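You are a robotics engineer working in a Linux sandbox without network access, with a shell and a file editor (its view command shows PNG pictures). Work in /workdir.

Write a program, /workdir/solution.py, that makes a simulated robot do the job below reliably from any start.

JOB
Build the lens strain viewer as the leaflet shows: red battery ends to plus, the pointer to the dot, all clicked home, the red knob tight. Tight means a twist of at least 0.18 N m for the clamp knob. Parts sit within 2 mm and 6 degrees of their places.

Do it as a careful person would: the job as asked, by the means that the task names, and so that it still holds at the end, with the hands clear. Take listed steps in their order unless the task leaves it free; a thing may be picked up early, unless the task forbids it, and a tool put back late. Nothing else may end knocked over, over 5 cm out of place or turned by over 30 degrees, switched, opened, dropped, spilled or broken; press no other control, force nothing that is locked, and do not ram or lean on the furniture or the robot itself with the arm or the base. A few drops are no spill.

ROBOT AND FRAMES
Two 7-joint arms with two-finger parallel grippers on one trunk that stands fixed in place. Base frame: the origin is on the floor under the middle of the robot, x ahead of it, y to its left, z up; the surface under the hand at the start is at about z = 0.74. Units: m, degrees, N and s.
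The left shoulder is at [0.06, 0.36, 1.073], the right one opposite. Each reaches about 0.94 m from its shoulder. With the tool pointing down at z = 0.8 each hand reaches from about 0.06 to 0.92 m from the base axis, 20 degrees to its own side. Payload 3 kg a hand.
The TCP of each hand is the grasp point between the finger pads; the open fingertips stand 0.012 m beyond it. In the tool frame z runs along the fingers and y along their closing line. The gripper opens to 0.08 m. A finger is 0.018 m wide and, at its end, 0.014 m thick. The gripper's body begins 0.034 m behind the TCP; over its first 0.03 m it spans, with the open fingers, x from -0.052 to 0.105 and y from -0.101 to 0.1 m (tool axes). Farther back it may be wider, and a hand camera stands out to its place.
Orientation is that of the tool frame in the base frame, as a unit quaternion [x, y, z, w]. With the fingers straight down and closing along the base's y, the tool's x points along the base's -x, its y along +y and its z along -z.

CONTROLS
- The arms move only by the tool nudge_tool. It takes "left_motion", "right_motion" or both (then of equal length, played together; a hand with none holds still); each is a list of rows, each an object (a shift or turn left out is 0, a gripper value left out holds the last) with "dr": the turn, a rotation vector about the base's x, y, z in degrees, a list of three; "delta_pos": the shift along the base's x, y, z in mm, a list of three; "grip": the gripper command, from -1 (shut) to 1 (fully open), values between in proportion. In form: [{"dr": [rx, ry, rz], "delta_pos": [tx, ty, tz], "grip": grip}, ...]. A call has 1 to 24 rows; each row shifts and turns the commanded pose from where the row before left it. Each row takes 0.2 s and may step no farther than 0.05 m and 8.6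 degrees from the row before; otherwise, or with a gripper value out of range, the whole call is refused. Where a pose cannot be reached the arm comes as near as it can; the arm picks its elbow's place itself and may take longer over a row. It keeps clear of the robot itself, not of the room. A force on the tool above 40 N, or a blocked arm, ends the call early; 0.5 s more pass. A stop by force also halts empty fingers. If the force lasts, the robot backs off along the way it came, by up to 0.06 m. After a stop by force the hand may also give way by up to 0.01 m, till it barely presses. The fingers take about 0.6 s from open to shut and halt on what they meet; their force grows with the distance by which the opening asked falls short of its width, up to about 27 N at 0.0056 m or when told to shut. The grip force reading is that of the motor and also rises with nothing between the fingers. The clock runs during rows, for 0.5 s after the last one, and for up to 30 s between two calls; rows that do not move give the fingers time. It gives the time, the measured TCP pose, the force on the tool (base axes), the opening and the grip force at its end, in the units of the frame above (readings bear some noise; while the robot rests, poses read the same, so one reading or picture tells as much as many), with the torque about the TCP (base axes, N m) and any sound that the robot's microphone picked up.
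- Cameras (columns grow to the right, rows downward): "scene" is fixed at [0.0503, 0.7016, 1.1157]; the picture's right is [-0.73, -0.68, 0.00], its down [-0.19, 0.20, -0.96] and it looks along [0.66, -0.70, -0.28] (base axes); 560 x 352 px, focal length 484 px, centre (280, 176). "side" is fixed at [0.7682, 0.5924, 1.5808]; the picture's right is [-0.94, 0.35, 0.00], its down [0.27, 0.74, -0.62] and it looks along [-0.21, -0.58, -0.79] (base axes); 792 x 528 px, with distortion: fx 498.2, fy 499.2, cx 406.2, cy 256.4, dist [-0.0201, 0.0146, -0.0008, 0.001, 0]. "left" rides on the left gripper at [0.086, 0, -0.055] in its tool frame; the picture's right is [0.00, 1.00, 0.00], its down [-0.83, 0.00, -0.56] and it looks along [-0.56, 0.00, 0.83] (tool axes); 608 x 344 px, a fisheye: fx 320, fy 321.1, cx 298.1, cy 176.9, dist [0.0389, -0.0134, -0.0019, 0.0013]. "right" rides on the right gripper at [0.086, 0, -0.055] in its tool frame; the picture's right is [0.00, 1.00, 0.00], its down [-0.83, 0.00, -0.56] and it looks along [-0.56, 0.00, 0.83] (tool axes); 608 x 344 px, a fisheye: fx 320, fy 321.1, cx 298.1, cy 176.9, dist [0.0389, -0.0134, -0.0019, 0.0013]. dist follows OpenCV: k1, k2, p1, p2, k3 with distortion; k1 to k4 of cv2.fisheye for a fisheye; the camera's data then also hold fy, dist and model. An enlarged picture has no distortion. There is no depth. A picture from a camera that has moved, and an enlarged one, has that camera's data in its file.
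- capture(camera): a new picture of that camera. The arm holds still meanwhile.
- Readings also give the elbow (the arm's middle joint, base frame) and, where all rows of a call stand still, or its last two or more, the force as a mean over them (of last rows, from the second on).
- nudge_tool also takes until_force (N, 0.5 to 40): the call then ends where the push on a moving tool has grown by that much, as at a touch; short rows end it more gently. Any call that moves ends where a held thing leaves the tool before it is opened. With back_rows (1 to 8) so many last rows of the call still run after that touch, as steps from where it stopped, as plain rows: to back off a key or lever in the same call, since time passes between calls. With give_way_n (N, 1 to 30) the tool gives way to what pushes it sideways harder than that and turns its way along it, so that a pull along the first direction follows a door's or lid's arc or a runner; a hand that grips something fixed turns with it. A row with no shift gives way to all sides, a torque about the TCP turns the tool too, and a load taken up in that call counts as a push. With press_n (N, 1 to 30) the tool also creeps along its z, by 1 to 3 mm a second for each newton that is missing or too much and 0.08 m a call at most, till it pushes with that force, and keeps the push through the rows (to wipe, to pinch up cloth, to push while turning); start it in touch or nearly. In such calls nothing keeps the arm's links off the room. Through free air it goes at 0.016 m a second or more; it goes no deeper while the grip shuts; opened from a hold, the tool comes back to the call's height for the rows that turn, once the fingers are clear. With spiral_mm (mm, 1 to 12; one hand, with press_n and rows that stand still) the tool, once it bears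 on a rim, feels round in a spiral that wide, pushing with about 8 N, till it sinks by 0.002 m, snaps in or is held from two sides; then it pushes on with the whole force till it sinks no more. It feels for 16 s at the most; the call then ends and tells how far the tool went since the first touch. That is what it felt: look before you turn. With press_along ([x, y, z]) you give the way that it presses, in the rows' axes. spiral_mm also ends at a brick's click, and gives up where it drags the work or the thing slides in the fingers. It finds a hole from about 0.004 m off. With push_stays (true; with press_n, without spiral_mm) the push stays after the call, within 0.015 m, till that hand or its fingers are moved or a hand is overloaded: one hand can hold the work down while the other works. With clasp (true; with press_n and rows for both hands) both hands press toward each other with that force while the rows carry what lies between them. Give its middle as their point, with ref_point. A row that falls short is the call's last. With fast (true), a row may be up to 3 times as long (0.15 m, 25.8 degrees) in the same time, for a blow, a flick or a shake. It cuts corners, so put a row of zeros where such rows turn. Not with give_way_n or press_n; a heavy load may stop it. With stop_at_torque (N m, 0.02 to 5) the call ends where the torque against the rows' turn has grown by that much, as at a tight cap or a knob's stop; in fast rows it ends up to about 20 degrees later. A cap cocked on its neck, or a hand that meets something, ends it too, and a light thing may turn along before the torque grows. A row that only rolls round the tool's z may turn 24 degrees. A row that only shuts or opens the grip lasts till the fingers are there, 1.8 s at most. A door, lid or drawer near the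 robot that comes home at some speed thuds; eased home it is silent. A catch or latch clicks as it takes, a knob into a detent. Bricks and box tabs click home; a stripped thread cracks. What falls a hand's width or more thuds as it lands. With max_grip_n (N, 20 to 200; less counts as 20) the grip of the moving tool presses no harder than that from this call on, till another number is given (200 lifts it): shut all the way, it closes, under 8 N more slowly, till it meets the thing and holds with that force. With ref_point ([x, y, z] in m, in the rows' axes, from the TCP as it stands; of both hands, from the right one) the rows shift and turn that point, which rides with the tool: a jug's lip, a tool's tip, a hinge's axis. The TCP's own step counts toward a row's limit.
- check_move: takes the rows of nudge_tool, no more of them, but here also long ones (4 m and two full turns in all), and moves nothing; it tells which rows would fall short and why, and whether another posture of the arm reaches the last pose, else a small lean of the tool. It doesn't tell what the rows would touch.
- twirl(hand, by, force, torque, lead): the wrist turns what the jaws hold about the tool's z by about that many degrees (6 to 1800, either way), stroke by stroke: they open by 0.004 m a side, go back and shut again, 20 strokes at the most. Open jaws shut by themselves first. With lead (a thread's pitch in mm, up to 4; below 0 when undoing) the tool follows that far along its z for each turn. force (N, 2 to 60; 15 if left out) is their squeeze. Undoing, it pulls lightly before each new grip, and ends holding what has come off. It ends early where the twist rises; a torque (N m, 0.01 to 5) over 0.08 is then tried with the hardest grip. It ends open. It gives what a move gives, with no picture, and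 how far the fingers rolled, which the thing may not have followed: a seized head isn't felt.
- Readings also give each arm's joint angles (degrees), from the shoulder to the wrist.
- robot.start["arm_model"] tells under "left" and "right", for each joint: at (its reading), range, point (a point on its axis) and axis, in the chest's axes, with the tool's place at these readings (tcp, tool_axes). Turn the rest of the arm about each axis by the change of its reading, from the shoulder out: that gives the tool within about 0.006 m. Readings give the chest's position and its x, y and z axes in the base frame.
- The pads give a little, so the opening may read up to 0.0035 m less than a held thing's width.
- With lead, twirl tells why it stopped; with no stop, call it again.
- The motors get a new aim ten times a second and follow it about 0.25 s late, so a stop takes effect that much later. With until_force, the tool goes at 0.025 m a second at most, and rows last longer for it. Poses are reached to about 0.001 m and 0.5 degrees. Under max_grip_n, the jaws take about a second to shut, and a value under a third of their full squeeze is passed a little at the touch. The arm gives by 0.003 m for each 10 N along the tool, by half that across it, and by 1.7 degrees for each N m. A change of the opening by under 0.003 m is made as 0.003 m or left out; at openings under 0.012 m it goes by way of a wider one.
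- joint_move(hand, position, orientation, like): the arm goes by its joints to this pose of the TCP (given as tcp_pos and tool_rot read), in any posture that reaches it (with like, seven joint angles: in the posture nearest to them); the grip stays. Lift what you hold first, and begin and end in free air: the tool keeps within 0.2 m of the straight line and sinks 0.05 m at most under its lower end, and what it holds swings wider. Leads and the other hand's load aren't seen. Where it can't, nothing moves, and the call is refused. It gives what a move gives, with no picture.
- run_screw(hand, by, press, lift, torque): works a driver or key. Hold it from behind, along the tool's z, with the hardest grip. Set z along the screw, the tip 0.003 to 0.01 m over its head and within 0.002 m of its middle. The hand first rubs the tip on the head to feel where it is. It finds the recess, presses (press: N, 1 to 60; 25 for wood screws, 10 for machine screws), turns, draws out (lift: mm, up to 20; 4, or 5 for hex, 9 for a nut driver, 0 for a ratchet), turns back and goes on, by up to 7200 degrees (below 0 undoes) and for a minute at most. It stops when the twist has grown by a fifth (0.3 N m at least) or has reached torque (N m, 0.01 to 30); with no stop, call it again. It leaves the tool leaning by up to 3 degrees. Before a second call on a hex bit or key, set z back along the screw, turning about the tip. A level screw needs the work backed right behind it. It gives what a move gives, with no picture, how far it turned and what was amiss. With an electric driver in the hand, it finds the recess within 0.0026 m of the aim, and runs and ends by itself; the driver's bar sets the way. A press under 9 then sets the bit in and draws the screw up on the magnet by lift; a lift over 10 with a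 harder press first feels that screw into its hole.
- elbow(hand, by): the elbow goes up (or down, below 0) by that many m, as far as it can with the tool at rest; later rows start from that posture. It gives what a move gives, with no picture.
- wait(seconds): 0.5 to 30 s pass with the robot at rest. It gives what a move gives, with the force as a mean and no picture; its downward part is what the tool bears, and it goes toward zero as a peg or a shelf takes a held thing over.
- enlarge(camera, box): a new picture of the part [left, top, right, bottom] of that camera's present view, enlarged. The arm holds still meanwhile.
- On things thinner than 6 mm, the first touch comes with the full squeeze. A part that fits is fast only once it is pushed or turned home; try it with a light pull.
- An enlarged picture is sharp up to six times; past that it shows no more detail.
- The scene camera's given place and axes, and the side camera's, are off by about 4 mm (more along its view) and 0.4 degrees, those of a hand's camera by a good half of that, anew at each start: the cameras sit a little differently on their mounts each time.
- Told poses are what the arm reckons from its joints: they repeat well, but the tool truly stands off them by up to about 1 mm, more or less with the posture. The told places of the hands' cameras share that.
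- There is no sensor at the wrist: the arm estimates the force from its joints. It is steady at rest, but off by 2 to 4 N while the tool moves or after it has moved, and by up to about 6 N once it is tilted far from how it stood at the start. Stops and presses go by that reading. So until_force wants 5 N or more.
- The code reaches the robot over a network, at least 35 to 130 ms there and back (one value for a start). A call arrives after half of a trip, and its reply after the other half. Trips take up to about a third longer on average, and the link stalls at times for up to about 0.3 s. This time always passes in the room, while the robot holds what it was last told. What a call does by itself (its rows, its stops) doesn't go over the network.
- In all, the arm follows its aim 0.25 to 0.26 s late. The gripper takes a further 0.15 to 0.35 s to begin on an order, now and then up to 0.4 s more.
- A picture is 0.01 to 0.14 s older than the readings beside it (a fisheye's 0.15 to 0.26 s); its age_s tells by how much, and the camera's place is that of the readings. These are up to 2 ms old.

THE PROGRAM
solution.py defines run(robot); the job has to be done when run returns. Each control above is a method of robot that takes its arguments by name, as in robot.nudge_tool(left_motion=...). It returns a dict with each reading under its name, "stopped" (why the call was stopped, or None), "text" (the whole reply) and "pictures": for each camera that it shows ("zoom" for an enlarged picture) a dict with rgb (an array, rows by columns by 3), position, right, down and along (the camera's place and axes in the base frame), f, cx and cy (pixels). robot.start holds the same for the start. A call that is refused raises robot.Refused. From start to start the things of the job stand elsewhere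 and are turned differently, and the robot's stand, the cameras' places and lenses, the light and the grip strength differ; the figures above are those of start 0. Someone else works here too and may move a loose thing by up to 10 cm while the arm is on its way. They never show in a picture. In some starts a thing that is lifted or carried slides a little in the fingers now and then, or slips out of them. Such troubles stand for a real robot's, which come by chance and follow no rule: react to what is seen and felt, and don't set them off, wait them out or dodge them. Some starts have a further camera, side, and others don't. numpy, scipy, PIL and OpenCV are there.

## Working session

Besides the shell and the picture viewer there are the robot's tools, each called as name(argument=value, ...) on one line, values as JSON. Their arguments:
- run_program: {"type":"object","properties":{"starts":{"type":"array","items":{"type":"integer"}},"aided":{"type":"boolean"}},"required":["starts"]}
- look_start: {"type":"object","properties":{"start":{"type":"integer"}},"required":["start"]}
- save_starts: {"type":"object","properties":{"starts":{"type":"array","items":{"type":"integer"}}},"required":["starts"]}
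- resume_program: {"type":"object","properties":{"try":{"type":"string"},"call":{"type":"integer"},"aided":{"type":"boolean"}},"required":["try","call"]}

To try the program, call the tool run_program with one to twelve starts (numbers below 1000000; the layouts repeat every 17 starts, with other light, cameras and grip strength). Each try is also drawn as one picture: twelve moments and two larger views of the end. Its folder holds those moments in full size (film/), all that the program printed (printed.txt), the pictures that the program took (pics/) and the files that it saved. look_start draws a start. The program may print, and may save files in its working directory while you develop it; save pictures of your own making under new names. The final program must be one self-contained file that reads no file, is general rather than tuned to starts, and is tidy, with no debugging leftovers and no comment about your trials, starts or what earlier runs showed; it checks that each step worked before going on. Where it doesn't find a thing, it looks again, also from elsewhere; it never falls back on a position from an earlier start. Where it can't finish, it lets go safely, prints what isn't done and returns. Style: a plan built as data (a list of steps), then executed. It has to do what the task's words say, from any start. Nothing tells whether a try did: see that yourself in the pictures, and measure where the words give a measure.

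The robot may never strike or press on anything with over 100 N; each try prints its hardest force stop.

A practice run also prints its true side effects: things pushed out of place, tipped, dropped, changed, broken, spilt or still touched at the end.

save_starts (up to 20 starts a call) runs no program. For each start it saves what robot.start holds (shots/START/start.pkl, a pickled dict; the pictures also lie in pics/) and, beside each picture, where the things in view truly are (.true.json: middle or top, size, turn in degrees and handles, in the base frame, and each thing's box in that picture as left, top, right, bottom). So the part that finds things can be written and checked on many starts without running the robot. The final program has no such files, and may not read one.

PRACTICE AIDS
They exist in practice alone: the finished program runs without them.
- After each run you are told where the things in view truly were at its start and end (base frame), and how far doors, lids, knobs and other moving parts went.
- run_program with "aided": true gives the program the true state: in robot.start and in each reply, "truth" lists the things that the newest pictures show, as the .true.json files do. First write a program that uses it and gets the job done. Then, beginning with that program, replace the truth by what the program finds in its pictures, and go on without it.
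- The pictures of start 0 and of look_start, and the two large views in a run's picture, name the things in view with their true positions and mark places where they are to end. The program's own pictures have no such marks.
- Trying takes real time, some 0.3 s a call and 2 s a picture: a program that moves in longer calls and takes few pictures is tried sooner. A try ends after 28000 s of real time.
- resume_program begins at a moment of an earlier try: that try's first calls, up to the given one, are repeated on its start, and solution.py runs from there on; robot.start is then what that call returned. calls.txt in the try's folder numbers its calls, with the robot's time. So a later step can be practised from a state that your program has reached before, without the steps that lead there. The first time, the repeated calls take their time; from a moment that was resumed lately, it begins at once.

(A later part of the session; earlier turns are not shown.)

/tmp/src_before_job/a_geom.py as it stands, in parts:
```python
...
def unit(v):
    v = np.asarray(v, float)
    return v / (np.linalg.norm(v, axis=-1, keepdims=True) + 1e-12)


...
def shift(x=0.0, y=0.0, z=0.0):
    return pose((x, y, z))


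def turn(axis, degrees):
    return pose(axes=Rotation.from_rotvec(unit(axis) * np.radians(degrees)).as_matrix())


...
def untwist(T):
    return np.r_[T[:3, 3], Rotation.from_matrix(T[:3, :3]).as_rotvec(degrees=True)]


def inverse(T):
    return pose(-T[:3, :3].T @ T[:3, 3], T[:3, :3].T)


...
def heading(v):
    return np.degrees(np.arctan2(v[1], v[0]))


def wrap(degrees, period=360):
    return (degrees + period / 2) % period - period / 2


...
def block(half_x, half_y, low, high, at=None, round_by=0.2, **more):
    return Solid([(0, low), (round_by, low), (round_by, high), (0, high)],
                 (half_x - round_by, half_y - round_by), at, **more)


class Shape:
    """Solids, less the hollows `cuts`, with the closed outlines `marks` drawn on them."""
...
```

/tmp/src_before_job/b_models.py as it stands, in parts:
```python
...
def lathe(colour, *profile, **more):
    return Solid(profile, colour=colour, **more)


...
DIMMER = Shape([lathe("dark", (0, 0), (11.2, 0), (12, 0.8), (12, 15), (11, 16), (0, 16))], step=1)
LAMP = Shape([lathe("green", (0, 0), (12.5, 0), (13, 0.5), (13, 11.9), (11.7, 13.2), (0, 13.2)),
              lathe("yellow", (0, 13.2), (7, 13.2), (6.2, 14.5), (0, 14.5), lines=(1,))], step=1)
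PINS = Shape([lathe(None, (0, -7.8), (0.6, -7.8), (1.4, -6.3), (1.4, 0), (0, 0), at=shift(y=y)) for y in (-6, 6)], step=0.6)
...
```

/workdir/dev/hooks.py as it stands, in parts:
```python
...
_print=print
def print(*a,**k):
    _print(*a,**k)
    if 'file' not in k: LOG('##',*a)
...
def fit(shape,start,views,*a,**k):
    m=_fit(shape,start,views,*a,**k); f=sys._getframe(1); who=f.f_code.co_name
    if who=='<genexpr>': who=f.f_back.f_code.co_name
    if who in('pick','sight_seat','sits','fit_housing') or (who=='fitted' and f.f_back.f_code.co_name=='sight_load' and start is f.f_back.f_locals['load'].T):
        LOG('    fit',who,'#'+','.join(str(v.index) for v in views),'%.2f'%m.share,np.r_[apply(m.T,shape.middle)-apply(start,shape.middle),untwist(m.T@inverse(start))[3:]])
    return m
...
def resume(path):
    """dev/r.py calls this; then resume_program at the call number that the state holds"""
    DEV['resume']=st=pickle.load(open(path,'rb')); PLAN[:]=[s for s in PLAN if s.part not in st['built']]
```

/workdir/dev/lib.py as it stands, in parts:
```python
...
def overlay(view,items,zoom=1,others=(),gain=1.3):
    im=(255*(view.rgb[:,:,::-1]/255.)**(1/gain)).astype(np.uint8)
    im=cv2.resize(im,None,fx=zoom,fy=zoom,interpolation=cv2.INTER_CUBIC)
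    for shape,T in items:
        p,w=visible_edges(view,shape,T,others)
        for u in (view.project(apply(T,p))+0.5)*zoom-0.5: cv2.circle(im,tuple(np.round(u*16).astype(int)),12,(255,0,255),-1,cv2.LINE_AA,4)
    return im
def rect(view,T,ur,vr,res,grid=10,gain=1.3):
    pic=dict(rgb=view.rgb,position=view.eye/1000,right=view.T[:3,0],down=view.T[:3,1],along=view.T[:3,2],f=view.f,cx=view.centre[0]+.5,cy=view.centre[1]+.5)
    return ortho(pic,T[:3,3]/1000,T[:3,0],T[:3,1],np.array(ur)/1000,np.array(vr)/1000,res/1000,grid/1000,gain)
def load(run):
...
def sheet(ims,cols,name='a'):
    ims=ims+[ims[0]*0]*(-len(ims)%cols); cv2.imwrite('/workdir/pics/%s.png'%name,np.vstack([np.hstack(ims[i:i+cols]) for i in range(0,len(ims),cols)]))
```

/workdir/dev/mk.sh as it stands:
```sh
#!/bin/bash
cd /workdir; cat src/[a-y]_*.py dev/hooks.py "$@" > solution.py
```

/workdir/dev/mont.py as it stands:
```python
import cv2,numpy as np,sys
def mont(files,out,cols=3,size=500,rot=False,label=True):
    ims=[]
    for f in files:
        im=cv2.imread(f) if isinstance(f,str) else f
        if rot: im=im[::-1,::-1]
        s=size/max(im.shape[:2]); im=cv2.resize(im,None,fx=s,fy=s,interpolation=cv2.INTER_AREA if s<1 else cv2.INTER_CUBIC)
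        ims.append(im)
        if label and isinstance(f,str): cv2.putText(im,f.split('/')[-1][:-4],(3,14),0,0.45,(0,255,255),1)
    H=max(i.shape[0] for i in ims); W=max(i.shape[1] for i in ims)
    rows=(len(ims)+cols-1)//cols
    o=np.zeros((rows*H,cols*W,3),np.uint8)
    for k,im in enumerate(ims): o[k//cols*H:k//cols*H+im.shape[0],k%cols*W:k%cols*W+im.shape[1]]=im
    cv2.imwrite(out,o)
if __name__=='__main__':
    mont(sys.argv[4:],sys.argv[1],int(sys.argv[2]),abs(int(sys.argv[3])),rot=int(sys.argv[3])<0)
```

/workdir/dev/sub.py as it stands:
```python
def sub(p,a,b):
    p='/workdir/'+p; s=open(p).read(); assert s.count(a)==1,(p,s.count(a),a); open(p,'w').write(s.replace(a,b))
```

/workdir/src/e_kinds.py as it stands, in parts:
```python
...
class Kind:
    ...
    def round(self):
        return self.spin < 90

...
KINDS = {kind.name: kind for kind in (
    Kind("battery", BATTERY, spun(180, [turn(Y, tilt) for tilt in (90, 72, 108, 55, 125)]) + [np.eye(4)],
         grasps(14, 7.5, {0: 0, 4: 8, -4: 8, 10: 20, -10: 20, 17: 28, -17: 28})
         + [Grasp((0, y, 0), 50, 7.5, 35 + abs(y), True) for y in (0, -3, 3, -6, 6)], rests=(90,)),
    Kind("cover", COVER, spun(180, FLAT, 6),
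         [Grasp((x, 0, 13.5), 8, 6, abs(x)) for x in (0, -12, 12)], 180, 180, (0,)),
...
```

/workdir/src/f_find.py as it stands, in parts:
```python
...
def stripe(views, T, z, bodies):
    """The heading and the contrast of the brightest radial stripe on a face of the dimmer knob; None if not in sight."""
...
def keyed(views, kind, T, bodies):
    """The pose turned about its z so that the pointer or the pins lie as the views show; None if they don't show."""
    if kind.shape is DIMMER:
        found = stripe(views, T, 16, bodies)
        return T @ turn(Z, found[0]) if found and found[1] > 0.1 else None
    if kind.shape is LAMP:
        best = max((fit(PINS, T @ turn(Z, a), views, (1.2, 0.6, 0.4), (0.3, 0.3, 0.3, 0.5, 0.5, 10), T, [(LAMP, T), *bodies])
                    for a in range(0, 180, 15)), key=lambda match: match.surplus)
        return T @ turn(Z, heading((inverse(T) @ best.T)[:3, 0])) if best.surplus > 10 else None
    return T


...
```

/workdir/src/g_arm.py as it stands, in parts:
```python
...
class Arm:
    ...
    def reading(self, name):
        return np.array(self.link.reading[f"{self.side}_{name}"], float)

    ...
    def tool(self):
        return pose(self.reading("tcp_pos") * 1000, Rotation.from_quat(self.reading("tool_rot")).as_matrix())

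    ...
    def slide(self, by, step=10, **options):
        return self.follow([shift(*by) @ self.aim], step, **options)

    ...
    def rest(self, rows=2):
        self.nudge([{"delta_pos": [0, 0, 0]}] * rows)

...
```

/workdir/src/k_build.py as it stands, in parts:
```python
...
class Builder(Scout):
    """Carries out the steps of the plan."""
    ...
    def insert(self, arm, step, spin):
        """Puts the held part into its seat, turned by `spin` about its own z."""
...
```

```bash
cd /workdir && awk '/===== lamp/{p=1} p' runs/030_start47/log.txt | grep -v "spot \(col\|filt\|eye\|teal\|yel\|diff\|clamp\)" | cut -c1-220 | head -50; echo; awk '/===== dimmer/{p=1} p' runs/030_start48/log.txt | grep -v "fit " | cut -c1-220 | head -40
```

```text
[247 367] ===== lamp real 358
[259 381]   inspect lamp None 2s MISSING
[268 393]   spot lamp [20, 48, 75] #55.. 1s at [ 346. -160.  763.] tilt 3 yaw 140 | err [-0.5 -0.1 -0.9] true tilt 0 yaw -80
[280 410]   inspect lamp None 2s MISSING
[291 428]     fit fit_housing #63,64 0.98 [ 0.2 -0.4  0.   0.  -0.  -0. ]
[311 457]     fit fit_housing #69,70 0.98 [-0.1 -0.1 -0.  -0.   0.   0. ]
[320 470]   spot lamp [20] #62.. 2s at [ 346. -160.  763.] tilt 6 yaw 0 | err [-0.3 -0.5 -0.8] true tilt 0 yaw -80
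[333 500]   inspect lamp None 2s MISSING
[344 516]     fit fit_housing #79,80 0.94 [ 0.4 -0.5  0.  -0.  -0.  -0. ]
[361 540]     fit fit_housing #84,85 0.97 [ 0.2  0.6 -0.  -0.  -0.  -0. ]
[367 548]   spot lamp [20] #78.. 1s at [ 346. -160.  764.] tilt 5 yaw 0 | err [-0.3 -0.3 -0.3] true tilt 0 yaw -80
[381 590]   inspect lamp None 2s MISSING
[381 590] ## lamp: the lamp is nowhere in sight
[382 592] ## Not done: lamp, diffuser cup, teal ring, column, filter arm, clamp knob, yellow ring, eyepiece

[190 306] ===== dimmer knob real 311
[202 323]   inspect dimmer knob #43,44 1s at [ 683. -278.  752.] tilt 90 yaw 59 | err [-0.2  0.5 -0. ] true tilt 90 yaw -84
[202 323]   choose Moving right 1s price 71 play 18 tilt 0>0 goal [ 724. -308.  752.] tilt 90
[213 340]   picked gap 23.3/24.0
[230 362]   inspect dimmer knob #47,48 1s at [ 730. -303.  752.] tilt 90 yaw 121 | err [-0.1  0.1 -0. ] true tilt 90 yaw -45
[230 362]   choose Moving right 0s price 70 play 18 tilt 0>0 goal [ 724. -308.  752.] tilt 90
[246 384]   picked gap 23.3/24.0
[263 404]   inspect dimmer knob #51,52 1s at [ 730. -302.  752.] tilt 90 yaw 136 | err [-0.2  0.6 -0. ] true tilt 90 yaw -45
[263 404]   choose Moving right 0s price 70 play 18 tilt 0>0 goal [ 724. -308.  752.] tilt 90
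[274 421]   picked gap 23.3/24.0
[291 442]   inspect dimmer knob #55,56 1s at [ 735. -308.  752.] tilt 90 yaw -37 | err [-0.4 -0.1 -0.2] true tilt 90 yaw -44
[291 442]   choose Moving right 1s price 70 play 18 tilt 0>0 goal [ 724. -308.  752.] tilt 90
[302 460]   picked gap 23.2/24.0
[319 481]   inspect dimmer knob #59,60 1s at [ 729. -302.  752.] tilt 90 yaw -55 | err [ 0.5  0.3 -0.4] true tilt 90 yaw -45
[319 481]   choose Moving right 1s price 70 play 18 tilt 0>0 goal [ 724. -308.  752.] tilt 90
[334 501]   picked gap 23.2/24.0
[343 512] ## dimmer knob: it does not come to lie so that it can be built in
[344 514] ===== dimmer knob real 441
[352 524]   inspect dimmer knob #63,64 1s at [ 729. -303.  752.] tilt 90 yaw -110 | err [-0.5  0.2 -0.2] true tilt 90 yaw -45
[352 524]   choose Moving right 0s price 70 play 18 tilt 0>0 goal [ 724. -308.  752.] tilt 90
[364 543]   picked gap 23.2/24.0
[381 564]   inspect dimmer knob #67,68 1s at [ 730. -302.  752.] tilt 91 yaw -125 | err [-0.2  0.8 -0.2] true tilt 90 yaw -45
[381 564]   choose Moving right 0s price 70 play 18 tilt 1>0 goal [ 724. -308.  752.] tilt 90
[393 582]   picked gap 23.2/24.0
[410 603]   inspect dimmer knob #71,72 1s at [ 730. -302.  752.] tilt 90 yaw -44 | err [ 0.3  0.8 -0.1] true tilt 90 yaw -45
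[410 603]   choose Moving right 0s price 70 play 18 tilt 0>0 goal [ 724. -308.  752.] tilt 90
[422 620]   picked gap 23.3/24.0
[439 641]   inspect dimmer knob #75,76 0s at [ 730. -303.  752.] tilt 90 yaw -18 | err [ 0.3  0.2 -0.2] true tilt 90 yaw -45
[439 641]   choose Moving right 1s price 70 play 18 tilt 0>0 goal [ 724. -308.  752.] tilt 90
[450 658]   picked gap 23.2/24.0
[467 680]   inspect dimmer knob #79,80 1s at [ 730. -302.  752.] tilt 90 yaw -125 | err [-0.1  0.7 -0.1] true tilt 90 yaw -45
[467 680]   choose Moving right 1s price 70 play 18 tilt 0>0 goal [ 724. -308.  752.] tilt 90
[478 697]   picked gap 23.2/24.0
[487 708] ## dimmer knob: it does not come to lie so that it can be built in
[488 710] ===== dimmer knob real 575
[496 720]   inspect dimmer knob #83,84 1s at [ 729. -303.  752.] tilt 90 yaw -41 | err [-0.6  0.1  0.1] true tilt 90 yaw -45
[496 720]   choose Moving right 0s price 70 play 18 tilt 0>0 goal [ 724. -308.  752.] tilt 90
[512 740]   picked gap 23.3/24.0
[529 762]   inspect dimmer knob #87,88 1s at [ 730. -302.  752.] tilt 90 yaw -21 | err [-0.1  0.5 -0.2] true tilt 90 yaw -45
[529 762]   choose Moving right 1s price 70 play 18 tilt 0>0 goal [ 724. -308.  752.] tilt 90
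```

```bash
cd /workdir && cat > /tmp/a.py <<'E'
import sys; sys.path.insert(0,'dev')
from lib import *
V=load('030_start34')
ims=[cv2.resize((255*(V[i].rgb[:,:,::-1]/255.)**(1/1.3)).astype(np.uint8),(480,480)) for i in (62,63,64,65,66,61)]
sheet(ims,3)
E
python /tmp/a.py; sed -n 325,336p runs/030_start34/calls.txt | cut -c1-250
```

```text
325 453.1 s enlarge
326 454.6 s nudge_tool
327 456.2 s nudge_tool
328 459.6 s nudge_tool
329 464.9 s nudge_tool
330 466.5 s nudge_tool
331 468.1 s nudge_tool
332 468.9 s nudge_tool
333 469.7 s nudge_tool
334 469.7 s enlarge
335 469.8 s enlarge
336 471.1 s joint_move
```

View /workdir/pics/a.png

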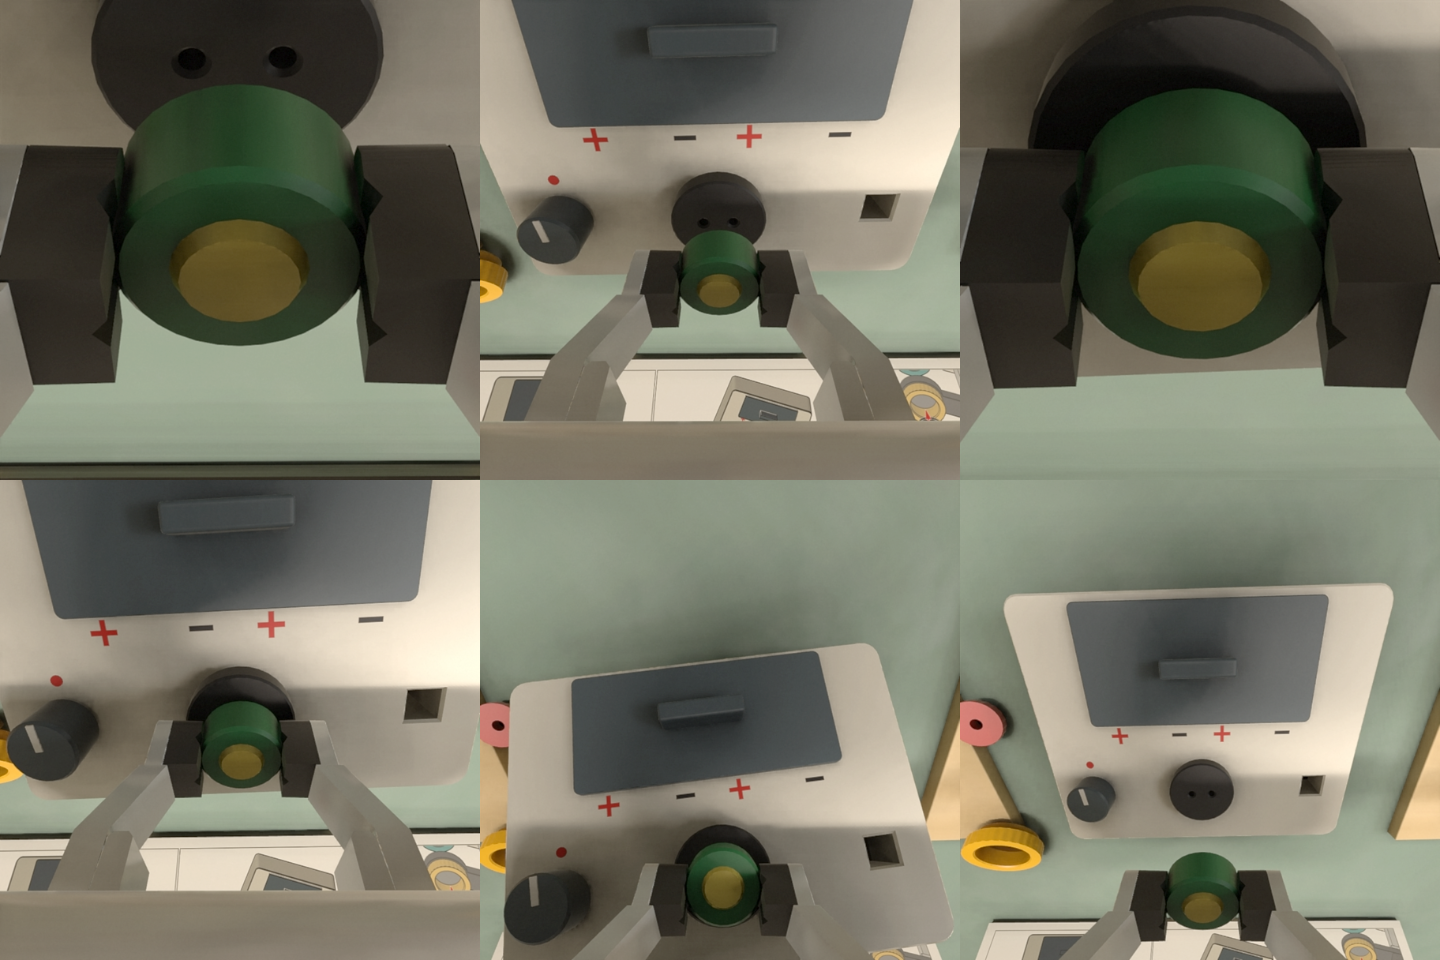

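```bash
cd /workdir && cat > /tmp/a.py <<'E'
import sys; sys.path.insert(0,'dev')
from lib import *
V=load('030_start34')
for i in (62,63,64,65,66):
    print(i,V[i].tool[:3,3],[(t['name'],np.round(np.array(t['centre'])*1000,1),t['tilt'],t['yaw']) for t in V[i].truth if t['name'] in('lamp module','viewer housing','dimmer knob')])
E
python /tmp/a.py; cat runs/030_start34/printed.txt | tail -20 | cut -c1-300; ls runs/030_start34; grep -h "push\|lower\|heard" runs/029*/log.txt runs/030*/log.txt | cut -c1-140 | head -120
```

```text
62 [710.    5.3 819.3] [('lamp module', array([709.,   5., 809.]), 0, -91.0), ('dimmer knob', array([711., -61., 786.]), 0, -85.0), ('viewer housing', array([678.,   5., 764.]), 0, -90.0)]
63 [710.    5.3 819.3] [('lamp module', array([709.,   5., 809.]), 0, -91.0), ('dimmer knob', array([711., -61., 786.]), 0, -85.0), ('viewer housing', array([678.,   5., 764.]), 0, -90.0)]
64 [708.2   5.7 816.7] [('lamp module', array([707.,   5., 807.]), 3, -89.0), ('dimmer knob', array([710., -61., 802.]), 11, -84.0), ('viewer housing', array([681.,   5., 774.]), 11, -89.0)]
65 [708.2   5.7 816.7] [('lamp module', array([707.,   5., 807.]), 3, -89.0), ('dimmer knob', array([710., -61., 802.]), 11, -84.0), ('viewer housing', array([681.,   5., 774.]), 11, -89.0)]
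66 [710.6   5.4 867. ] [('lamp module', array([711.,   5., 856.]), 28, -85.0), ('dimmer knob', array([720., -60., 857.]), 37, -82.0), ('viewer housing', array([702.,   1., 814.]), 37, -86.0)]
battery 1: built in
battery 2: built in
cover: built in
dimmer knob: built in
lamp: the housing is not in sight
while freeing the right hand: the right arm was stopped: stopped (right hand): the force on the tool passed its limit at 70 N (the readings are from after the stop); the commanded pose is now the measured one
lamp: a hand is not free
while freeing the right hand: the right arm was stopped: stopped (right hand): the force on the tool passed its limit at 125 N (the readings are from after the stop); the commanded pose is now the measured one
lamp: a hand is not free
while freeing the right hand: the right arm was stopped: stopped (right hand): the force on the tool passed its limit at 141 N (the readings are from after the stop); the commanded pose is now the measured one
lamp: a hand is not free
while freeing the right hand: the right arm was stopped: stopped (right hand): the force on the tool passed its limit at 209 N (the readings are from after the stop); the commanded pose is now the measured one
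lamp: a hand is not free
while freeing the right hand: the right arm was stopped: stopped (right hand): the force on the tool passed its limit at 94 N (the readings are from after the stop); the commanded pose is now the measured one
lamp: a hand is not free
while freeing the right hand: the right arm was stopped: stopped (right hand): the force on the tool passed its limit at 88 N (the readings are from after the stop); the commanded pose is now the measured one
lamp: a hand is not free
while freeing the right hand: the right arm was stopped: stopped (right hand): the force on the tool passed its limit at 99 N (the readings are from after the stop); the commanded pose is now the measured one
Not done: lamp, diffuser cup, teal ring, column, filter arm, clamp knob, yellow ring, eyepiece
calls.txt
film
film.png
log.pkl
log.txt
pics
printed.txt
solution.py
state_battery_1.pkl
state_battery_2.pkl
state_cover.pkl
state_dimmer_knob.pkl
state_lamp.pkl
[87 145]   lower True height 6.9 off [0.2 0.8] [ 1.9  0.5 -0.9]
[88 149]     ! nudge_tool ['heard: snap', "stopped in row 18 (left hand): the force on the tool changed by as much as was asked; the command
[88 149]   push True from 6.9 [592.7  29.1 776.2] [0.5 0.9 0.8]
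[117 182]   lower False height 10.4 off [ 0.6 -0.4] [ 1.2  1.3 -1.8]
[129 199]   lower True height 2.6 off [0.1 1.9] [-0.8  1.   1.1]
[131 207]     ! nudge_tool ['heard: snap', "stopped in row 20 (left hand): the force on the tool changed by as much as was asked; the comman
[131 207]   push True from 2.6 [592.6  84.1 772.9] [-0.7  2.6  1.7]
[168 253]   lower True height 1.2 off [ 0.1 -0.5] [-0.7  1.2  4.3]
[169 255]     ! nudge_tool ['heard: snap', "stopped in row 9 (left hand): the force on the tool changed by as much as was asked; the command
[169 255]   push True from 1.2 [592.3  54.7 795.6] [-0.5  1.5 -1.2]
[207 304]   lower True height 1.2 off [0.3 0.2] [-1.9  1.3  0.7]
[209 311]     ! nudge_tool ['heard: snap']
[210 312]   push True from 1.2 [663.3  -9.  795.3] [-2.8  0.7  3. ]
[239 348]   lower True height 5.9 off [0.4 0.8] [ 0.1  1.8 -0.2]
[241 356]     ! nudge_tool ['heard: snap']
[242 358]   push True from 5.9 [659.8  55.5 800. ] [2.1 3.  1.3]
[276 399]   lower True height -0.0 off [0.4 0.1] [-1.   0.1  4.4]
[276 399]   push True from -0.0 [661.1  56.2 800.5] [-1.   0.1  4.4]
[307 441]   lower True height -0.3 off [0.3 0. ] [0.  0.  4.4]
[307 441]   push True from -0.3 [661.3  56.5 811.3] [0.  0.  4.4]
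[345 485]   lower True height 1.6 off [0.5 0. ] [-1.2  1.  -0.4]
[348 493]     ! nudge_tool ['heard: snap']
[349 494]   push True from 1.6 [660.9 122.1 874.8] [-0.9  0.7  2.6]
[385 537]   lower True height 0.0 off [-0. -0.] [-1.3 -1.   2. ]
[385 537]   push True from 0.0 [660.7 123.6 881.7] [-1.3 -1.   2. ]
[426 591]   lower True height 5.2 off [-0.   0.3] [ 0.3  1.4 -0.5]
[472 818]   lower False height 6.3 off [-0.   0.5] [-1.2  0.9 -2.7]
[484 827]   lower True height -0.1 off [0.3 0. ] [-1.3  0.8  1.7]
[484 827]   push True from -0.1 [660.3  56.6 881. ] [-1.3  0.8  1.7]
[518 867]   lower True height -0.4 off [ 0.3 -0.1] [-0.9  1.8  1.4]
[518 867]   push True from -0.4 [660.1  56.  902.2] [-0.9  1.8  1.4]
[88 142]   lower False height 15.2 off [ 1.  -0.4] [ 0.4 -0.9  0.4]
[101 156]   lower True height 7.4 off [0.1 1.3] [-0.5 -1.7  3.1]
[103 164]     ! nudge_tool ['heard: snap']
[104 166]   push True from 7.4 [642.1 -24.6 769.3] [-0.1 -2.7  1.4]
[135 203]   lower False height 10.1 off [ 0.6 -0.3] [ 0.3 -0.3 -0.9]
[147 219]   lower True height 5.1 off [-0.7  0.1] [-1.3 -0.8  0. ]
[148 223]     ! nudge_tool ['heard: snap', "stopped in row 16 (left hand): the force on the tool changed by as much as was asked; the comman
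[148 223]   push True from 5.1 [641.8  33.  772.6] [-1.5 -0.2 -0.2]
[183 265]   lower True height 0.1 off [ 0.3 -0. ] [-1.6 -1.6  3. ]
[186 272]     ! nudge_tool ['heard: snap']
[187 274]   push True from 0.1 [641.3  17.2 793.4] [ 0.4 -3.7 -0.3]
[228 323]   lower True height 0.8 off [-0.1  0.3] [-0.5 -0.3  5.3]
[229 325]     ! nudge_tool ['heard: snap']
[230 327]   push True from 0.8 [711.5 -60.9 792.2] [1.9 3.4 2.5]
[327 456]   lower True height 6.0 off [0.4 0.4] [-2.7  1.7  0.4]
[330 466]   push False from 6.0 [712.    5.3 800.1] [4.1 3.5 1.3]
[141 216]   lower False height 14.7 off [ 0.3 -0.1] [-0.9  1.5 -1. ]
[151 229]   lower True height 5.3 off [0.1 1.6] [-0.4 -0.1 -0.2]
[152 233]     ! nudge_tool ['heard: snap', "stopped in row 16 (left hand): the force on the tool changed by as much as was asked; the comman
[152 233]   push True from 5.3 [592.2  25.5 774.1] [-0.1  1.2 -0.6]
[186 272]   lower False height 10.7 off [ 0.3 -0.2] [-0.9  0.8 -0.3]
[199 285]   lower True height 6.8 off [-0.   0.9] [-1.4  0.1  0.6]
[200 289]     ! nudge_tool ['heard: snap', "stopped in row 18 (left hand): the force on the tool changed by as much as was asked; the comman
[200 289]   push True from 6.8 [592.3  83.1 772.8] [-0.6  1.2  0.8]
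[222 316]     ! joint_move ['heard: thud', 'stopped (left hand): the held thing left the tool; the commanded pose is now the measured one']
[260 362]   lower True height 0.4 off [ 0.1 -0.2] [-2.4  0.3  1.6]
[262 369]     ! nudge_tool ['heard: snap']
[263 371]   push True from 0.4 [592.3  54.  793.9] [-2.5  1.2  2.6]
[297 414]   lower True height 1.3 off [-0.3  0.1] [-1.6 -0.1  0. ]
[300 422]     ! nudge_tool ['heard: snap']
[301 424]   push True from 1.3 [662.8 -11.1 795.4] [-2.   1.2  2.2]
[339 471]   lower True height 6.0 off [0.2 0.5] [-0.7  2.6  2.1]
[341 479]     ! nudge_tool ['heard: snap']
[342 480]   push True from 6.0 [660.9  55.3 800. ] [3.2 0.7 2.7]
[380 523]   lower True height 0.5 off [0.2 0.3] [-2.4 -0.7  3.7]
[380 523]   push True from 0.5 [659.8  55.  800.7] [-2.4 -0.7  3.7]
[418 567]   lower True height -0.1 off [0.3 0.5] [-2.5  0.5  0.1]
[418 567]   push True from -0.1 [659.7  55.2 811.1] [-2.5  0.5  0.1]
[455 610]   lower True height 1.8 off [1.2 0.1] [-1.   0.3  1.4]
[458 618]     ! nudge_tool ['heard: snap']
[459 619]   push True from 1.8 [659.8 122.6 874.8] [-1.   0.7  0. ]
[495 660]   lower False height 21.5 off [ 0.1 -0.9] [-0.9  0.5 -2.4]
[503 670]   lower True height -0.2 off [0. 0.] [ 0.8 -1.7  1.5]
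[503 670]   push True from -0.2 [659.7 123.7 880.7] [ 0.8 -1.7  1.5]
[538 714]   lower True height 5.5 off [ 0.7 -0. ] [-2.1 -0.2  0.2]
[90 156]   lower True height 5.4 off [ 0.1 -0.4] [ 0.2  0.5 -2.3]
[91 159]     ! nudge_tool ['heard: snap', "stopped in row 15 (left hand): the force on the tool changed by as much as was asked; the command
[91 159]   push True from 5.4 [442.1  25.3 778.8] [-0.4  2.  -1. ]
[159 248]   lower False height 9.6 off [ 0.3 -0.4] [-0.1  0.   0.6]
[169 259]   lower True height 6.6 off [-0.4  0.8] [-0.4  0.4  1.8]
[170 263]     ! nudge_tool ['heard: snap', "stopped in row 15 (left hand): the force on the tool changed by as much as was asked; the comman
[170 263]   push True from 6.6 [442.   82.8 773.3] [-0.3  0.9  1.9]
[207 315]   lower True height 0.3 off [ 0.2 -0.6] [0.5 0.8 2.5]
[208 317]     ! nudge_tool ['heard: snap', "stopped in row 10 (left hand): the force on the tool changed by as much as was asked; the comman
[208 317]   push True from 0.3 [442.   51.6 797. ] [ 1.  -0.3 -0.6]
[242 360]   lower True height 1.2 off [0.2 0.3] [ 0.2 -0.1  2.1]
[243 363]     ! nudge_tool ['heard: snap', "stopped in row 9 (right hand): the force on the tool changed by as much as was asked; the comman
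[243 363]   push True from 1.2 [512.1 -11.6 793.1] [0.7 0.  1.5]
[121 202]   lower True height 5.2 off [ 0.2 -0.2] [ 1.8  0.7 -1.2]
[122 206]     ! nudge_tool ['heard: snap', "stopped in row 16 (left hand): the force on the tool changed by as much as was asked; the comman
[122 206]   push True from 5.2 [542.6 -74.4 776.6] [ 1.9  1.4 -0.3]
[150 247]   lower True height 5.1 off [0.3 0.7] [2.4 0.3 0.9]
[151 250]     ! nudge_tool ['heard: snap', "stopped in row 15 (left hand): the force on the tool changed by as much as was asked; the comman
[151 250]   push True from 5.1 [542.5 -16.4 774.2] [2.4 1.2 3.3]
[183 294]   lower True height 0.3 off [ 0.2 -0.5] [2.1 0.6 6.2]
[185 301]     ! nudge_tool ['heard: snap']
[186 302]   push True from 0.3 [542.4 -45.2 794.5] [1.4 0.6 4.5]
```

```bash
cd /workdir
cat > dev/r.py <<'E'
resume('/workdir/runs/030_start34/state_lamp.pkl')
def run(robot):
    b=Builder(robot); arm=b.arms[1]; arm.aim=arm.tool
    def show(tag): _print(tag,'aim',arm.aim[:3,3],'tool',arm.tool[:3,3],'rot',untwist(arm.tool@inverse(T0))[3:],'F',arm.reading('force'),'M',np.round(arm.reading('moment')*100),b.link.reading.get('heard'),b.link.reading['stopped'] and b.link.reading['stopped'][:70])
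    T0=arm.tool; arm.rest(3); show('start')
    for k in range(12):
        arm.slide(-2*Z,1); arm.rest(3); show(k)
        if b.link.clicks or arm.reading('force')[2]>34: break
E
dev/mk.sh dev/r.py
```

```text
(no output)
```

resume_program(try="030_start34", call=327, aided=true)

```text
start 34: the program ran to its end; ended at 483 s after 25 calls; force stops 0; side effects: viewer lamp is still touched; picture: runs/031_start34/film.png
truly, at the start (base frame, m): diffuser cup middle [0.573, -0.337, 0.766], turned 91.0 degrees; teal filter ring middle [0.618, -0.41, 0.757], turned 25.0 degrees; filter arm middle [0.724, 0.327, 0.771], turned -90.0 degrees; yellow filter ring middle [0.768, -0.153, 0.757], turned -171.0 degrees; eyepiece middle [0.738, -0.425, 0.762], turned 6.0 degrees; battery middle [0.496, 0.246, 0.747], turned -68.0 degrees; battery middle [0.527, 0.183, 0.759], turned -126.0 degrees; battery cover middle [0.625, 0.266, 0.761], turned 72.0 degrees; lamp module middle [0.814, -0.254, 0.751], turned -55.0 degrees; square column middle [0.719, 0.205, 0.821], turned -90.0 degrees; clamp knob middle [0.673, -0.139, 0.75], turned 157.0 degrees; dimmer knob middle [0.643, -0.341, 0.76], turned -157.0 degrees; left strain viewer parts board middle [0.649, 0.285, 0.755], turned -90.0 degrees; viewer housing middle [0.679, 0.005, 0.764], turned -90.0 degrees; right strain viewer parts board middle [0.645, -0.278, 0.75], turned -85.0 degrees
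truly, at the end (base frame, m): diffuser cup middle [0.573, -0.337, 0.766], turned 91.0 degrees; teal filter ring middle [0.618, -0.41, 0.757], turned 25.0 degrees; filter arm middle [0.724, 0.327, 0.771], turned -90.0 degrees; yellow filter ring middle [0.768, -0.153, 0.757], turned -171.0 degrees; eyepiece middle [0.738, -0.425, 0.762], turned 6.0 degrees; battery middle [0.642, 0.034, 0.766], turned -91.0 degrees; battery middle [0.642, -0.024, 0.766], turned -90.0 degrees; battery cover middle [0.642, 0.005, 0.783], turned 90.0 degrees; lamp module middle [0.711, 0.005, 0.793], turned -90.0 degrees; square column middle [0.719, 0.205, 0.821], turned -90.0 degrees; clamp knob middle [0.672, -0.139, 0.75], turned 157.0 degrees; dimmer knob middle [0.712, -0.061, 0.786], turned -85.0 degrees; viewer housing middle [0.679, 0.005, 0.764], turned -90.0 degrees; strain viewer leaflet middle [0.975, -0.009, 0.873], turned -91.0 degrees; left strain viewer parts board middle [0.649, 0.285, 0.755], turned -90.0 degrees; right strain viewer parts board middle [0.646, -0.278, 0.75], turned -85.0 degrees
start aim [710.3   5.8 806.1] tool [710.3   5.8 806.1] rot [-0.  -0.  -0.1] F [-2.8  1.6  0.7] M [ -7. -14.  43.] None None
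0 aim [710.3   5.8 804.1] tool [710.4   5.8 806.1] rot [-0.  -0.  -0.1] F [-3.8  1.2  3.9] M [-11. -13.  43.] None None
1 aim [710.3   5.8 802.1] tool [710.3   5.8 806.1] rot [ 0.1 -0.1 -0.1] F [-2.6  1.5  6.9] M [ -9. -14.  42.] None None
2 aim [710.3   5.8 800.1] tool [710.3   5.8 805.8] rot [ 0.1 -0.1 -0.1] F [-4.1  0.5 10. ] M [-10. -10.  42.] None None
3 aim [710.3   5.8 798.1] tool [710.4   5.9 805.6] rot [ 0.1 -0.1 -0.1] F [-5.9 -0.5 14.1] M [-11.  -5.  44.] None None
4 aim [710.3   5.8 796.1] tool [711.    5.7 805.4] rot [ 0.1 -0.1 -0.1] F [-6.1 -0.8 15.5] M [-12.  -4.  39.] None None
5 aim [710.3   5.8 794.1] tool [712.1   5.5 804.6] rot [ 0.2 -0.1 -0.2] F [-6.2 -1.9 18.3] M [-11.   3.  27.] None None
6 aim [710.3   5.8 792.1] tool [712.4   5.3 802.7] rot [ 0.1 -0.2 -0.3] F [-5.4 -1.4 19.7] M [-24.  -4.  26.] None None
7 aim [710.3   5.8 790.1] tool [712.5   5.2 802.6] rot [ 0.1 -0.3 -0.3] F [-6.8 -1.7 22.5] M [-26.  -3.  23.] None None
8 aim [710.3   5.8 788.1] tool [712.7   5.3 802.2] rot [ 0.1 -0.3 -0.3] F [-8.1 -3.  25.9] M [-34.  -3.  23.] None None
9 aim [710.3   5.8 786.1] tool [712.7   5.2 802. ] rot [ 0.2 -0.5 -0.5] F [-6.9 -2.2 27.4] M [-32.  -5.  22.] None None
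10 aim [710.3   5.8 784.1] tool [712.9   5.1 801.5] rot [ 0.2 -0.6 -0.4] F [-8.1 -3.1 30.6] M [-32.  -3.  23.] None None
11 aim [710.3   5.8 782.1] tool [713.1   5.1 801.2] rot [ 0.2 -0.6 -0.4] F [-9.9 -4.2 34.4] M [-30.   0.  25.] None None
```

```bash
cd /workdir && cat > /tmp/a.py <<'E'
import sys; sys.path.insert(0,'dev')
from lib import *
for r in ('029','030_start34','030_start36','030_start47'):
  V=load(r); print(r)
  for v in V:
    if v.tag.startswith('dimmer') or v.tag=='lamp:sight_seat':
        t=[t for t in v.truth if t['name']=='dimmer knob']; h=[t for t in v.truth if t['name']=='viewer housing']
        T=v.tool@v.load[1] if v.load and v.load[0]=='dimmer knob' else v.things.get('dimmer knob')
        if t and T is not None: print('  ',v.index,v.tag,'mine %.1f'%wrap(heading(T[:3,0])+90),'true',t[0]['yaw'],t[0]['tilt'],'housing %.1f'%heading(v.things['housing'][:3,0]),h and h[0]['yaw'], 'tool yaw %.0f'%heading(v.tool[:3,0]))
E
python /tmp/a.py
cat > dev/r.py <<'E'
resume('/workdir/runs/030_start34/state_lamp.pkl')
def run(robot):
    b=Builder(robot); arm=b.arms[1]; arm.aim=arm.tool
    def show(tag): _print(tag,'aim',arm.aim[:3,3],'tool',arm.tool[:3,3],'rot',untwist(arm.tool@inverse(T0))[3:],'F',arm.reading('force'),'M',np.round(arm.reading('moment')*100),b.link.reading.get('heard'),b.link.reading['stopped'] and b.link.reading['stopped'][:70])
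    T0=arm.tool; arm.rest(3); show('start'); F0=arm.reading('force'); goal=T0[:3,3]-[0.4,0.4,0]
    out=unit((T0[:3,3]-arm.chain.points[0])*(1,1,0))
    for k in range(12):
        F=arm.reading('force')-F0
        side=(goal-arm.tool[:3,3]+0.25*F)*(1,1,0)*0.7
        arm.slide(-2*Z-0.6*out+side,1); arm.rest(3); show(k)
        if b.link.clicks or arm.reading('force')[2]>34: break
E
dev/mk.sh dev/r.py
```

```text
029
   39 dimmer knob:look_round mine -71.3 true 45.0 43 housing -0.1 -90.0 tool yaw -180
   40 dimmer knob:look_round mine -71.3 true 45.0 43 housing -0.1 -90.0 tool yaw -60
   41 dimmer knob:pick mine 33.0 true 45.0 43 housing -0.1 -90.0 tool yaw -172
   42 dimmer knob:approach mine -90.1 true -93.0 1 housing -0.1 -90.0 tool yaw 57
   43 dimmer knob:sight_load mine -90.1 true -93.0 1 housing 0.0 -90.0 tool yaw 57
   44 dimmer knob:sight_seat mine -90.1 true -93.0 1 housing 0.0 -90.0 tool yaw 57
   45 dimmer knob:confirm mine -90.1 true -93.0 0 housing 0.0 -90.0 tool yaw 57
   51 lamp:sight_seat mine -90.0 true -93.0 0 housing 0.0 -90.0 tool yaw -135
030_start34
   43 dimmer knob:look_round mine 89.5 true -157.0 0 housing -0.0 -90.0 tool yaw -180
   44 dimmer knob:look_round mine 89.5 true -157.0 0 housing -0.0 -90.0 tool yaw -60
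   45 dimmer knob:pick mine -158.2 true -157.0 0 housing -0.0 -90.0 tool yaw -173
   46 dimmer knob:approach mine -89.9 true -89.0 0 housing -0.0 -90.0 tool yaw -105
   47 dimmer knob:sight_load mine -89.9 true -89.0 0 housing 0.1 -90.0 tool yaw -105
   48 dimmer knob:sight_seat mine -93.8 true -89.0 0 housing 0.1 -90.0 tool yaw -105
   49 dimmer knob:confirm mine -89.7 true -85.0 0 housing 0.1 -90.0 tool yaw -101
   63 lamp:sight_seat mine -90.0 true -85.0 0 housing -0.0 -90.0 tool yaw 179
   65 lamp:sight_seat mine -90.0 true -84.0 11 housing -0.0 -89.0 tool yaw 178
030_start36
   58 dimmer knob:look_round mine 158.7 true 76.0 0 housing 0.1 -90.0 tool yaw 160
   59 dimmer knob:look_round mine 158.7 true 76.0 0 housing 0.1 -90.0 tool yaw -80
   60 dimmer knob:pick mine 77.1 true 76.0 0 housing 0.1 -90.0 tool yaw 2
   61 dimmer knob:approach mine -89.7 true -92.0 0 housing 0.1 -90.0 tool yaw -165
   62 dimmer knob:sight_load mine -89.7 true -92.0 0 housing 0.3 -90.0 tool yaw -165
   63 dimmer knob:sight_seat mine -91.8 true -92.0 0 housing 0.3 -90.0 tool yaw -165
   64 dimmer knob:confirm mine -89.8 true -90.0 0 housing 0.3 -90.0 tool yaw -163
   72 lamp:sight_seat mine -89.7 true -90.0 0 housing 0.3 -90.0 tool yaw -180
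030_start47
   44 dimmer knob:look_round mine -151.0 true 177.0 0 housing 0.0 -90.0 tool yaw 180
   45 dimmer knob:look_round mine -151.0 true 177.0 0 housing 0.0 -90.0 tool yaw -80
   46 dimmer knob:pick mine 176.9 true 177.0 0 housing 0.0 -90.0 tool yaw 132
   47 dimmer knob:approach mine -90.0 true -90.0 0 housing 0.0 -90.0 tool yaw -135
   48 dimmer knob:sight_load mine -90.0 true -90.0 0 housing 0.2 -90.0 tool yaw -135
   49 dimmer knob:sight_seat mine -93.2 true -90.0 0 housing 0.2 -90.0 tool yaw -135
   50 dimmer knob:confirm mine -90.1 true -87.0 0 housing 0.2 -90.0 tool yaw -132
```

resume_program(try="030_start34", call=327)

```text
start 34: the program ran to its end; ended at 474 s after 15 calls; force stops 0; side effects: viewer lamp is still touched; picture: runs/032_start34/film.png
truly, at the start (base frame, m): diffuser cup middle [0.573, -0.337, 0.766], turned 91.0 degrees; teal filter ring middle [0.618, -0.41, 0.757], turned 25.0 degrees; filter arm middle [0.724, 0.327, 0.771], turned -90.0 degrees; yellow filter ring middle [0.768, -0.153, 0.757], turned -171.0 degrees; eyepiece middle [0.738, -0.425, 0.762], turned 6.0 degrees; battery middle [0.496, 0.246, 0.747], turned -68.0 degrees; battery middle [0.527, 0.183, 0.759], turned -126.0 degrees; battery cover middle [0.625, 0.266, 0.761], turned 72.0 degrees; lamp module middle [0.814, -0.254, 0.751], turned -55.0 degrees; square column middle [0.719, 0.205, 0.821], turned -90.0 degrees; clamp knob middle [0.673, -0.139, 0.75], turned 157.0 degrees; dimmer knob middle [0.643, -0.341, 0.76], turned -157.0 degrees; left strain viewer parts board middle [0.649, 0.285, 0.755], turned -90.0 degrees; viewer housing middle [0.679, 0.005, 0.764], turned -90.0 degrees; right strain viewer parts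 board middle [0.645, -0.278, 0.75], turned -85.0 degrees
truly, at the end (base frame, m): diffuser cup middle [0.573, -0.337, 0.766], turned 91.0 degrees; teal filter ring middle [0.618, -0.41, 0.757], turned 25.0 degrees; filter arm middle [0.724, 0.327, 0.771], turned -90.0 degrees; yellow filter ring middle [0.768, -0.153, 0.757], turned -171.0 degrees; eyepiece middle [0.738, -0.425, 0.762], turned 6.0 degrees; battery cover middle [0.641, 0.005, 0.783], turned 90.0 degrees; lamp module middle [0.709, 0.005, 0.79], turned -91.0 degrees; square column middle [0.719, 0.205, 0.821], turned -90.0 degrees; clamp knob middle [0.672, -0.139, 0.75], turned 157.0 degrees; dimmer knob middle [0.711, -0.061, 0.786], turned -85.0 degrees; viewer housing middle [0.678, 0.005, 0.764], turned -90.0 degrees; strain viewer leaflet middle [0.975, -0.009, 0.873], turned -91.0 degrees; left strain viewer parts board middle [0.649, 0.285, 0.755], turned -90.0 degrees; right strain viewer parts board middle [0.646, -0.278, 0.75], turned -85.0 degrees
start aim [710.3   5.8 806.1] tool [710.3   5.8 806.1] rot [-0.  -0.  -0.1] F [-2.6  1.6  0.8] M [ -8. -11.  42.] None None
0 aim [709.5   5.2 804.1] tool [710.3   5.7 806.1] rot [ 0.1 -0.1 -0.1] F [-0.5  2.6  3.8] M [ -7. -19.  42.] None None
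1 aim [709.1   4.9 802.1] tool [710.2   5.7 806.1] rot [ 0.2 -0.2 -0.1] F [0.8 2.9 6.3] M [ -6. -22.  42.] None None
2 aim [708.9   4.6 800.1] tool [710.2   5.6 805.9] rot [ 0.2 -0.2 -0. ] F [-1.3  3.6  9.4] M [ -3. -17.  41.] None None
3 aim [708.4   4.5 798.1] tool [710.2   5.5 804.9] rot [ 0.2 -0.2 -0. ] F [-2.8  1.5 12.9] M [ -8. -21.  43.] None None
4 aim [707.7   4.2 796.1] tool [710.1   5.5 804.9] rot [ 0.2 -0.5 -0. ] F [-1.9  1.7 16.1] M [ -8. -22.  43.] None None
5 aim [707.1   3.8 794.1] tool [709.9   5.4 803.7] rot [ 0.3 -0.7 -0. ] F [ 0.   2.9 15.6] M [ -8. -26.  39.] None None
6 aim [707.    3.7 792.1] tool [710.    5.2 800.5] rot [ 0.3 -0.7 -0. ] F [ 0.8  3.4 13.9] M [ -5. -27.  40.] snap None
```

```bash
cd /workdir
cat > /tmp/a.py <<'E'
import sys; sys.path.insert(0,'dev')
from lib import *
ims=[]
for r,i in (('029',43),('030_start34',47),('030_start36',62),('030_start47',48)):
    V=load(r); v=V[i]; T=v.tool@V[i+1].load[1]
    ims.append(cv2.resize(overlay(v,[(DIMMER,T)]),(360,360)))
    ims.append(cv2.resize(rect(v,T@shift(z=16),(-14,14),(-14,14),0.07,2),(360,360)))
sheet(ims,4)
E
python /tmp/a.py
```

```text
(no output)
```

View /workdir/pics/a.png

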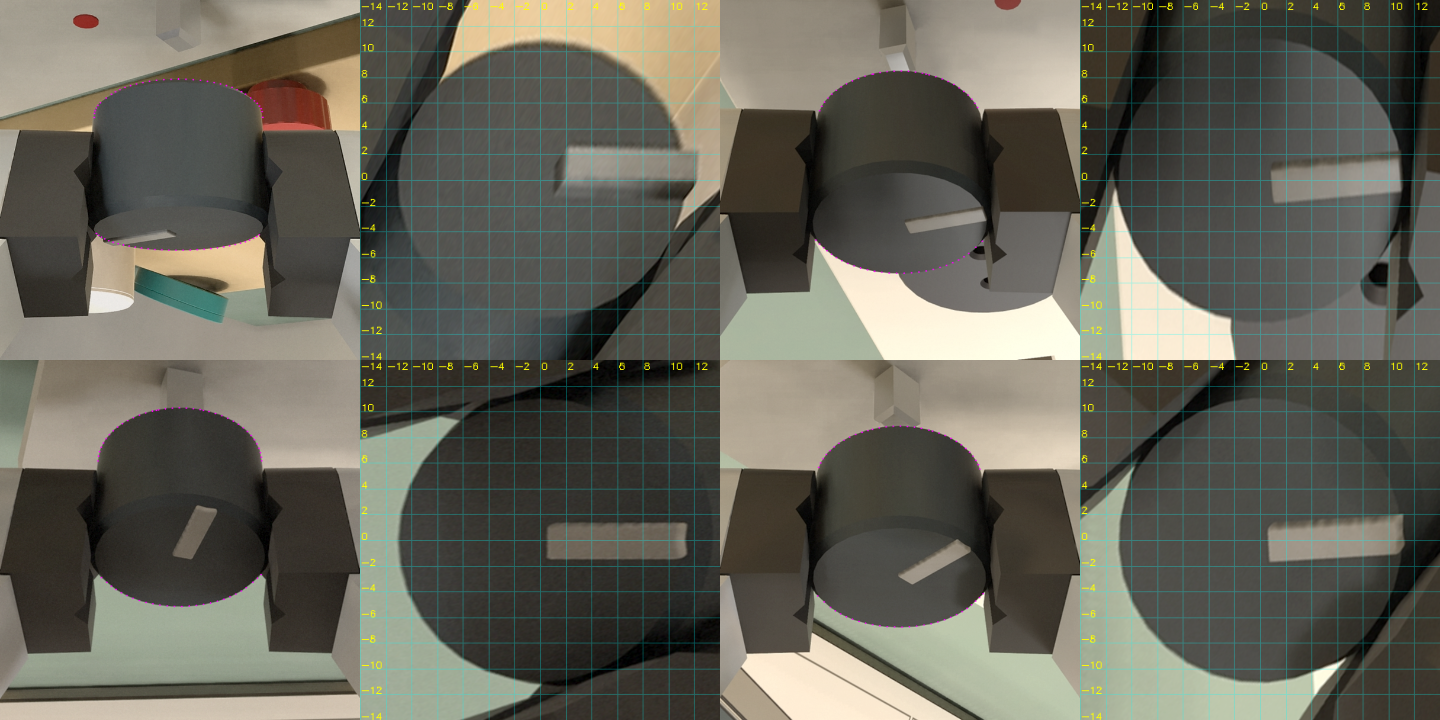

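```bash
cd /workdir && cat > /tmp/e.py <<'E'
import sys; sys.path.insert(0,'dev')
from sub import sub
sub('src/b_models.py','LAMP = Shape([lathe("green"','POINTER = Shape([block(5.3, 1.35, 16, 16.4, shift(5.8), lines=(2,), outline=False)], step=0.4)\nLAMP = Shape([lathe("green"')
sub('src/f_find.py','''        found = stripe(views, T, 16, bodies)
        return T @ turn(Z, found[0]) if found and found[1] > 0.1 else None
    if kind.shape is LAMP:
        best = max((fit(PINS, T @ turn(Z, a), views, (1.2, 0.6, 0.4), (0.3, 0.3, 0.3, 0.5, 0.5, 10), T, [(LAMP, T), *bodies])
                    for a in range(0, 180, 15)), key=lambda match: match.surplus)
        return T @ turn(Z, heading((inverse(T) @ best.T)[:3, 0])) if best.surplus > 10 else None
    return T
''','''        found = stripe(views, T, 16.4, bodies)
        key, headings = POINTER, found[:1] if found and found[1] > 0.1 else ()
    elif kind.shape is LAMP:
        key, headings = PINS, range(0, 180, 15)
    else:
        return T
    leeway = (0.8, 0.8, 0.3, 0.1, 0.1, 10) if key is POINTER else (0.3, 0.3, 0.3, 0.5, 0.5, 10)
    matches = [fit(key, T @ turn(Z, a), views, (1.2, 0.6, 0.4), leeway, T, [(kind.shape, T), *bodies]) for a in headings]
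    best = max(matches, key=lambda match: match.surplus, default=None)
    return T @ turn(Z, heading((inverse(T) @ best.T)[:3, 0])) if best and best.surplus > 10 else None
''')
E
python /tmp/e.py
cat > /tmp/a.py <<'E'
import sys; sys.path.insert(0,'dev')
from lib import *
import lib
_f=lib.fit
def f(*a,**k):
    m=_f(*a,**k); print('      %.2f %.0f'%(m.share,m.surplus),untwist(inverse(a[1])@m.T)); return m
lib.fit=f
for r,i in (('029',43),('030_start34',47),('030_start36',62),('030_start47',48)):
    V=load(r)
    for vs,T in (([V[i]],V[i].tool@V[i+1].load[1]),(V[i-4:i-2],V[i-2].things['dimmer knob'])):
        K=keyed(vs,KINDS['dimmer knob'],T,[]); t=[t for t in vs[0].truth if t['name']=='dimmer knob'][0]
        print(r,K is not None and '%.1f'%wrap(heading(K[:3,0])+90),t['yaw'],t['tilt'])
E
python /tmp/a.py
```

```text
029 False -93.0 1
      0.99 52 [-0.04  0.06 -0.02  0.   -0.   -0.99]
029 30.0 45.0 43
      0.89 21 [-0.09  0.05 -0.01  0.   -0.    0.17]
030_start34 -88.8 -89.0 0
      0.99 52 [ 0.    0.04  0.01 -0.    0.    0.07]
030_start34 -157.2 -157.0 0
      1.00 26 [ 0.37  0.05 -0.07 -0.    0.   -0.46]
030_start36 -91.3 -92.0 0
      1.00 53 [ 0.03  0.02 -0.02 -0.    0.   -0.32]
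030_start36 75.9 76.0 0
      1.00 26 [ 0.33 -0.02 -0.05  0.    0.   -0.33]
030_start47 -89.5 -90.0 0
      0.94 47 [ 0.39  0.   -0.   -0.    0.   -0.08]
030_start47 176.9 177.0 0
```

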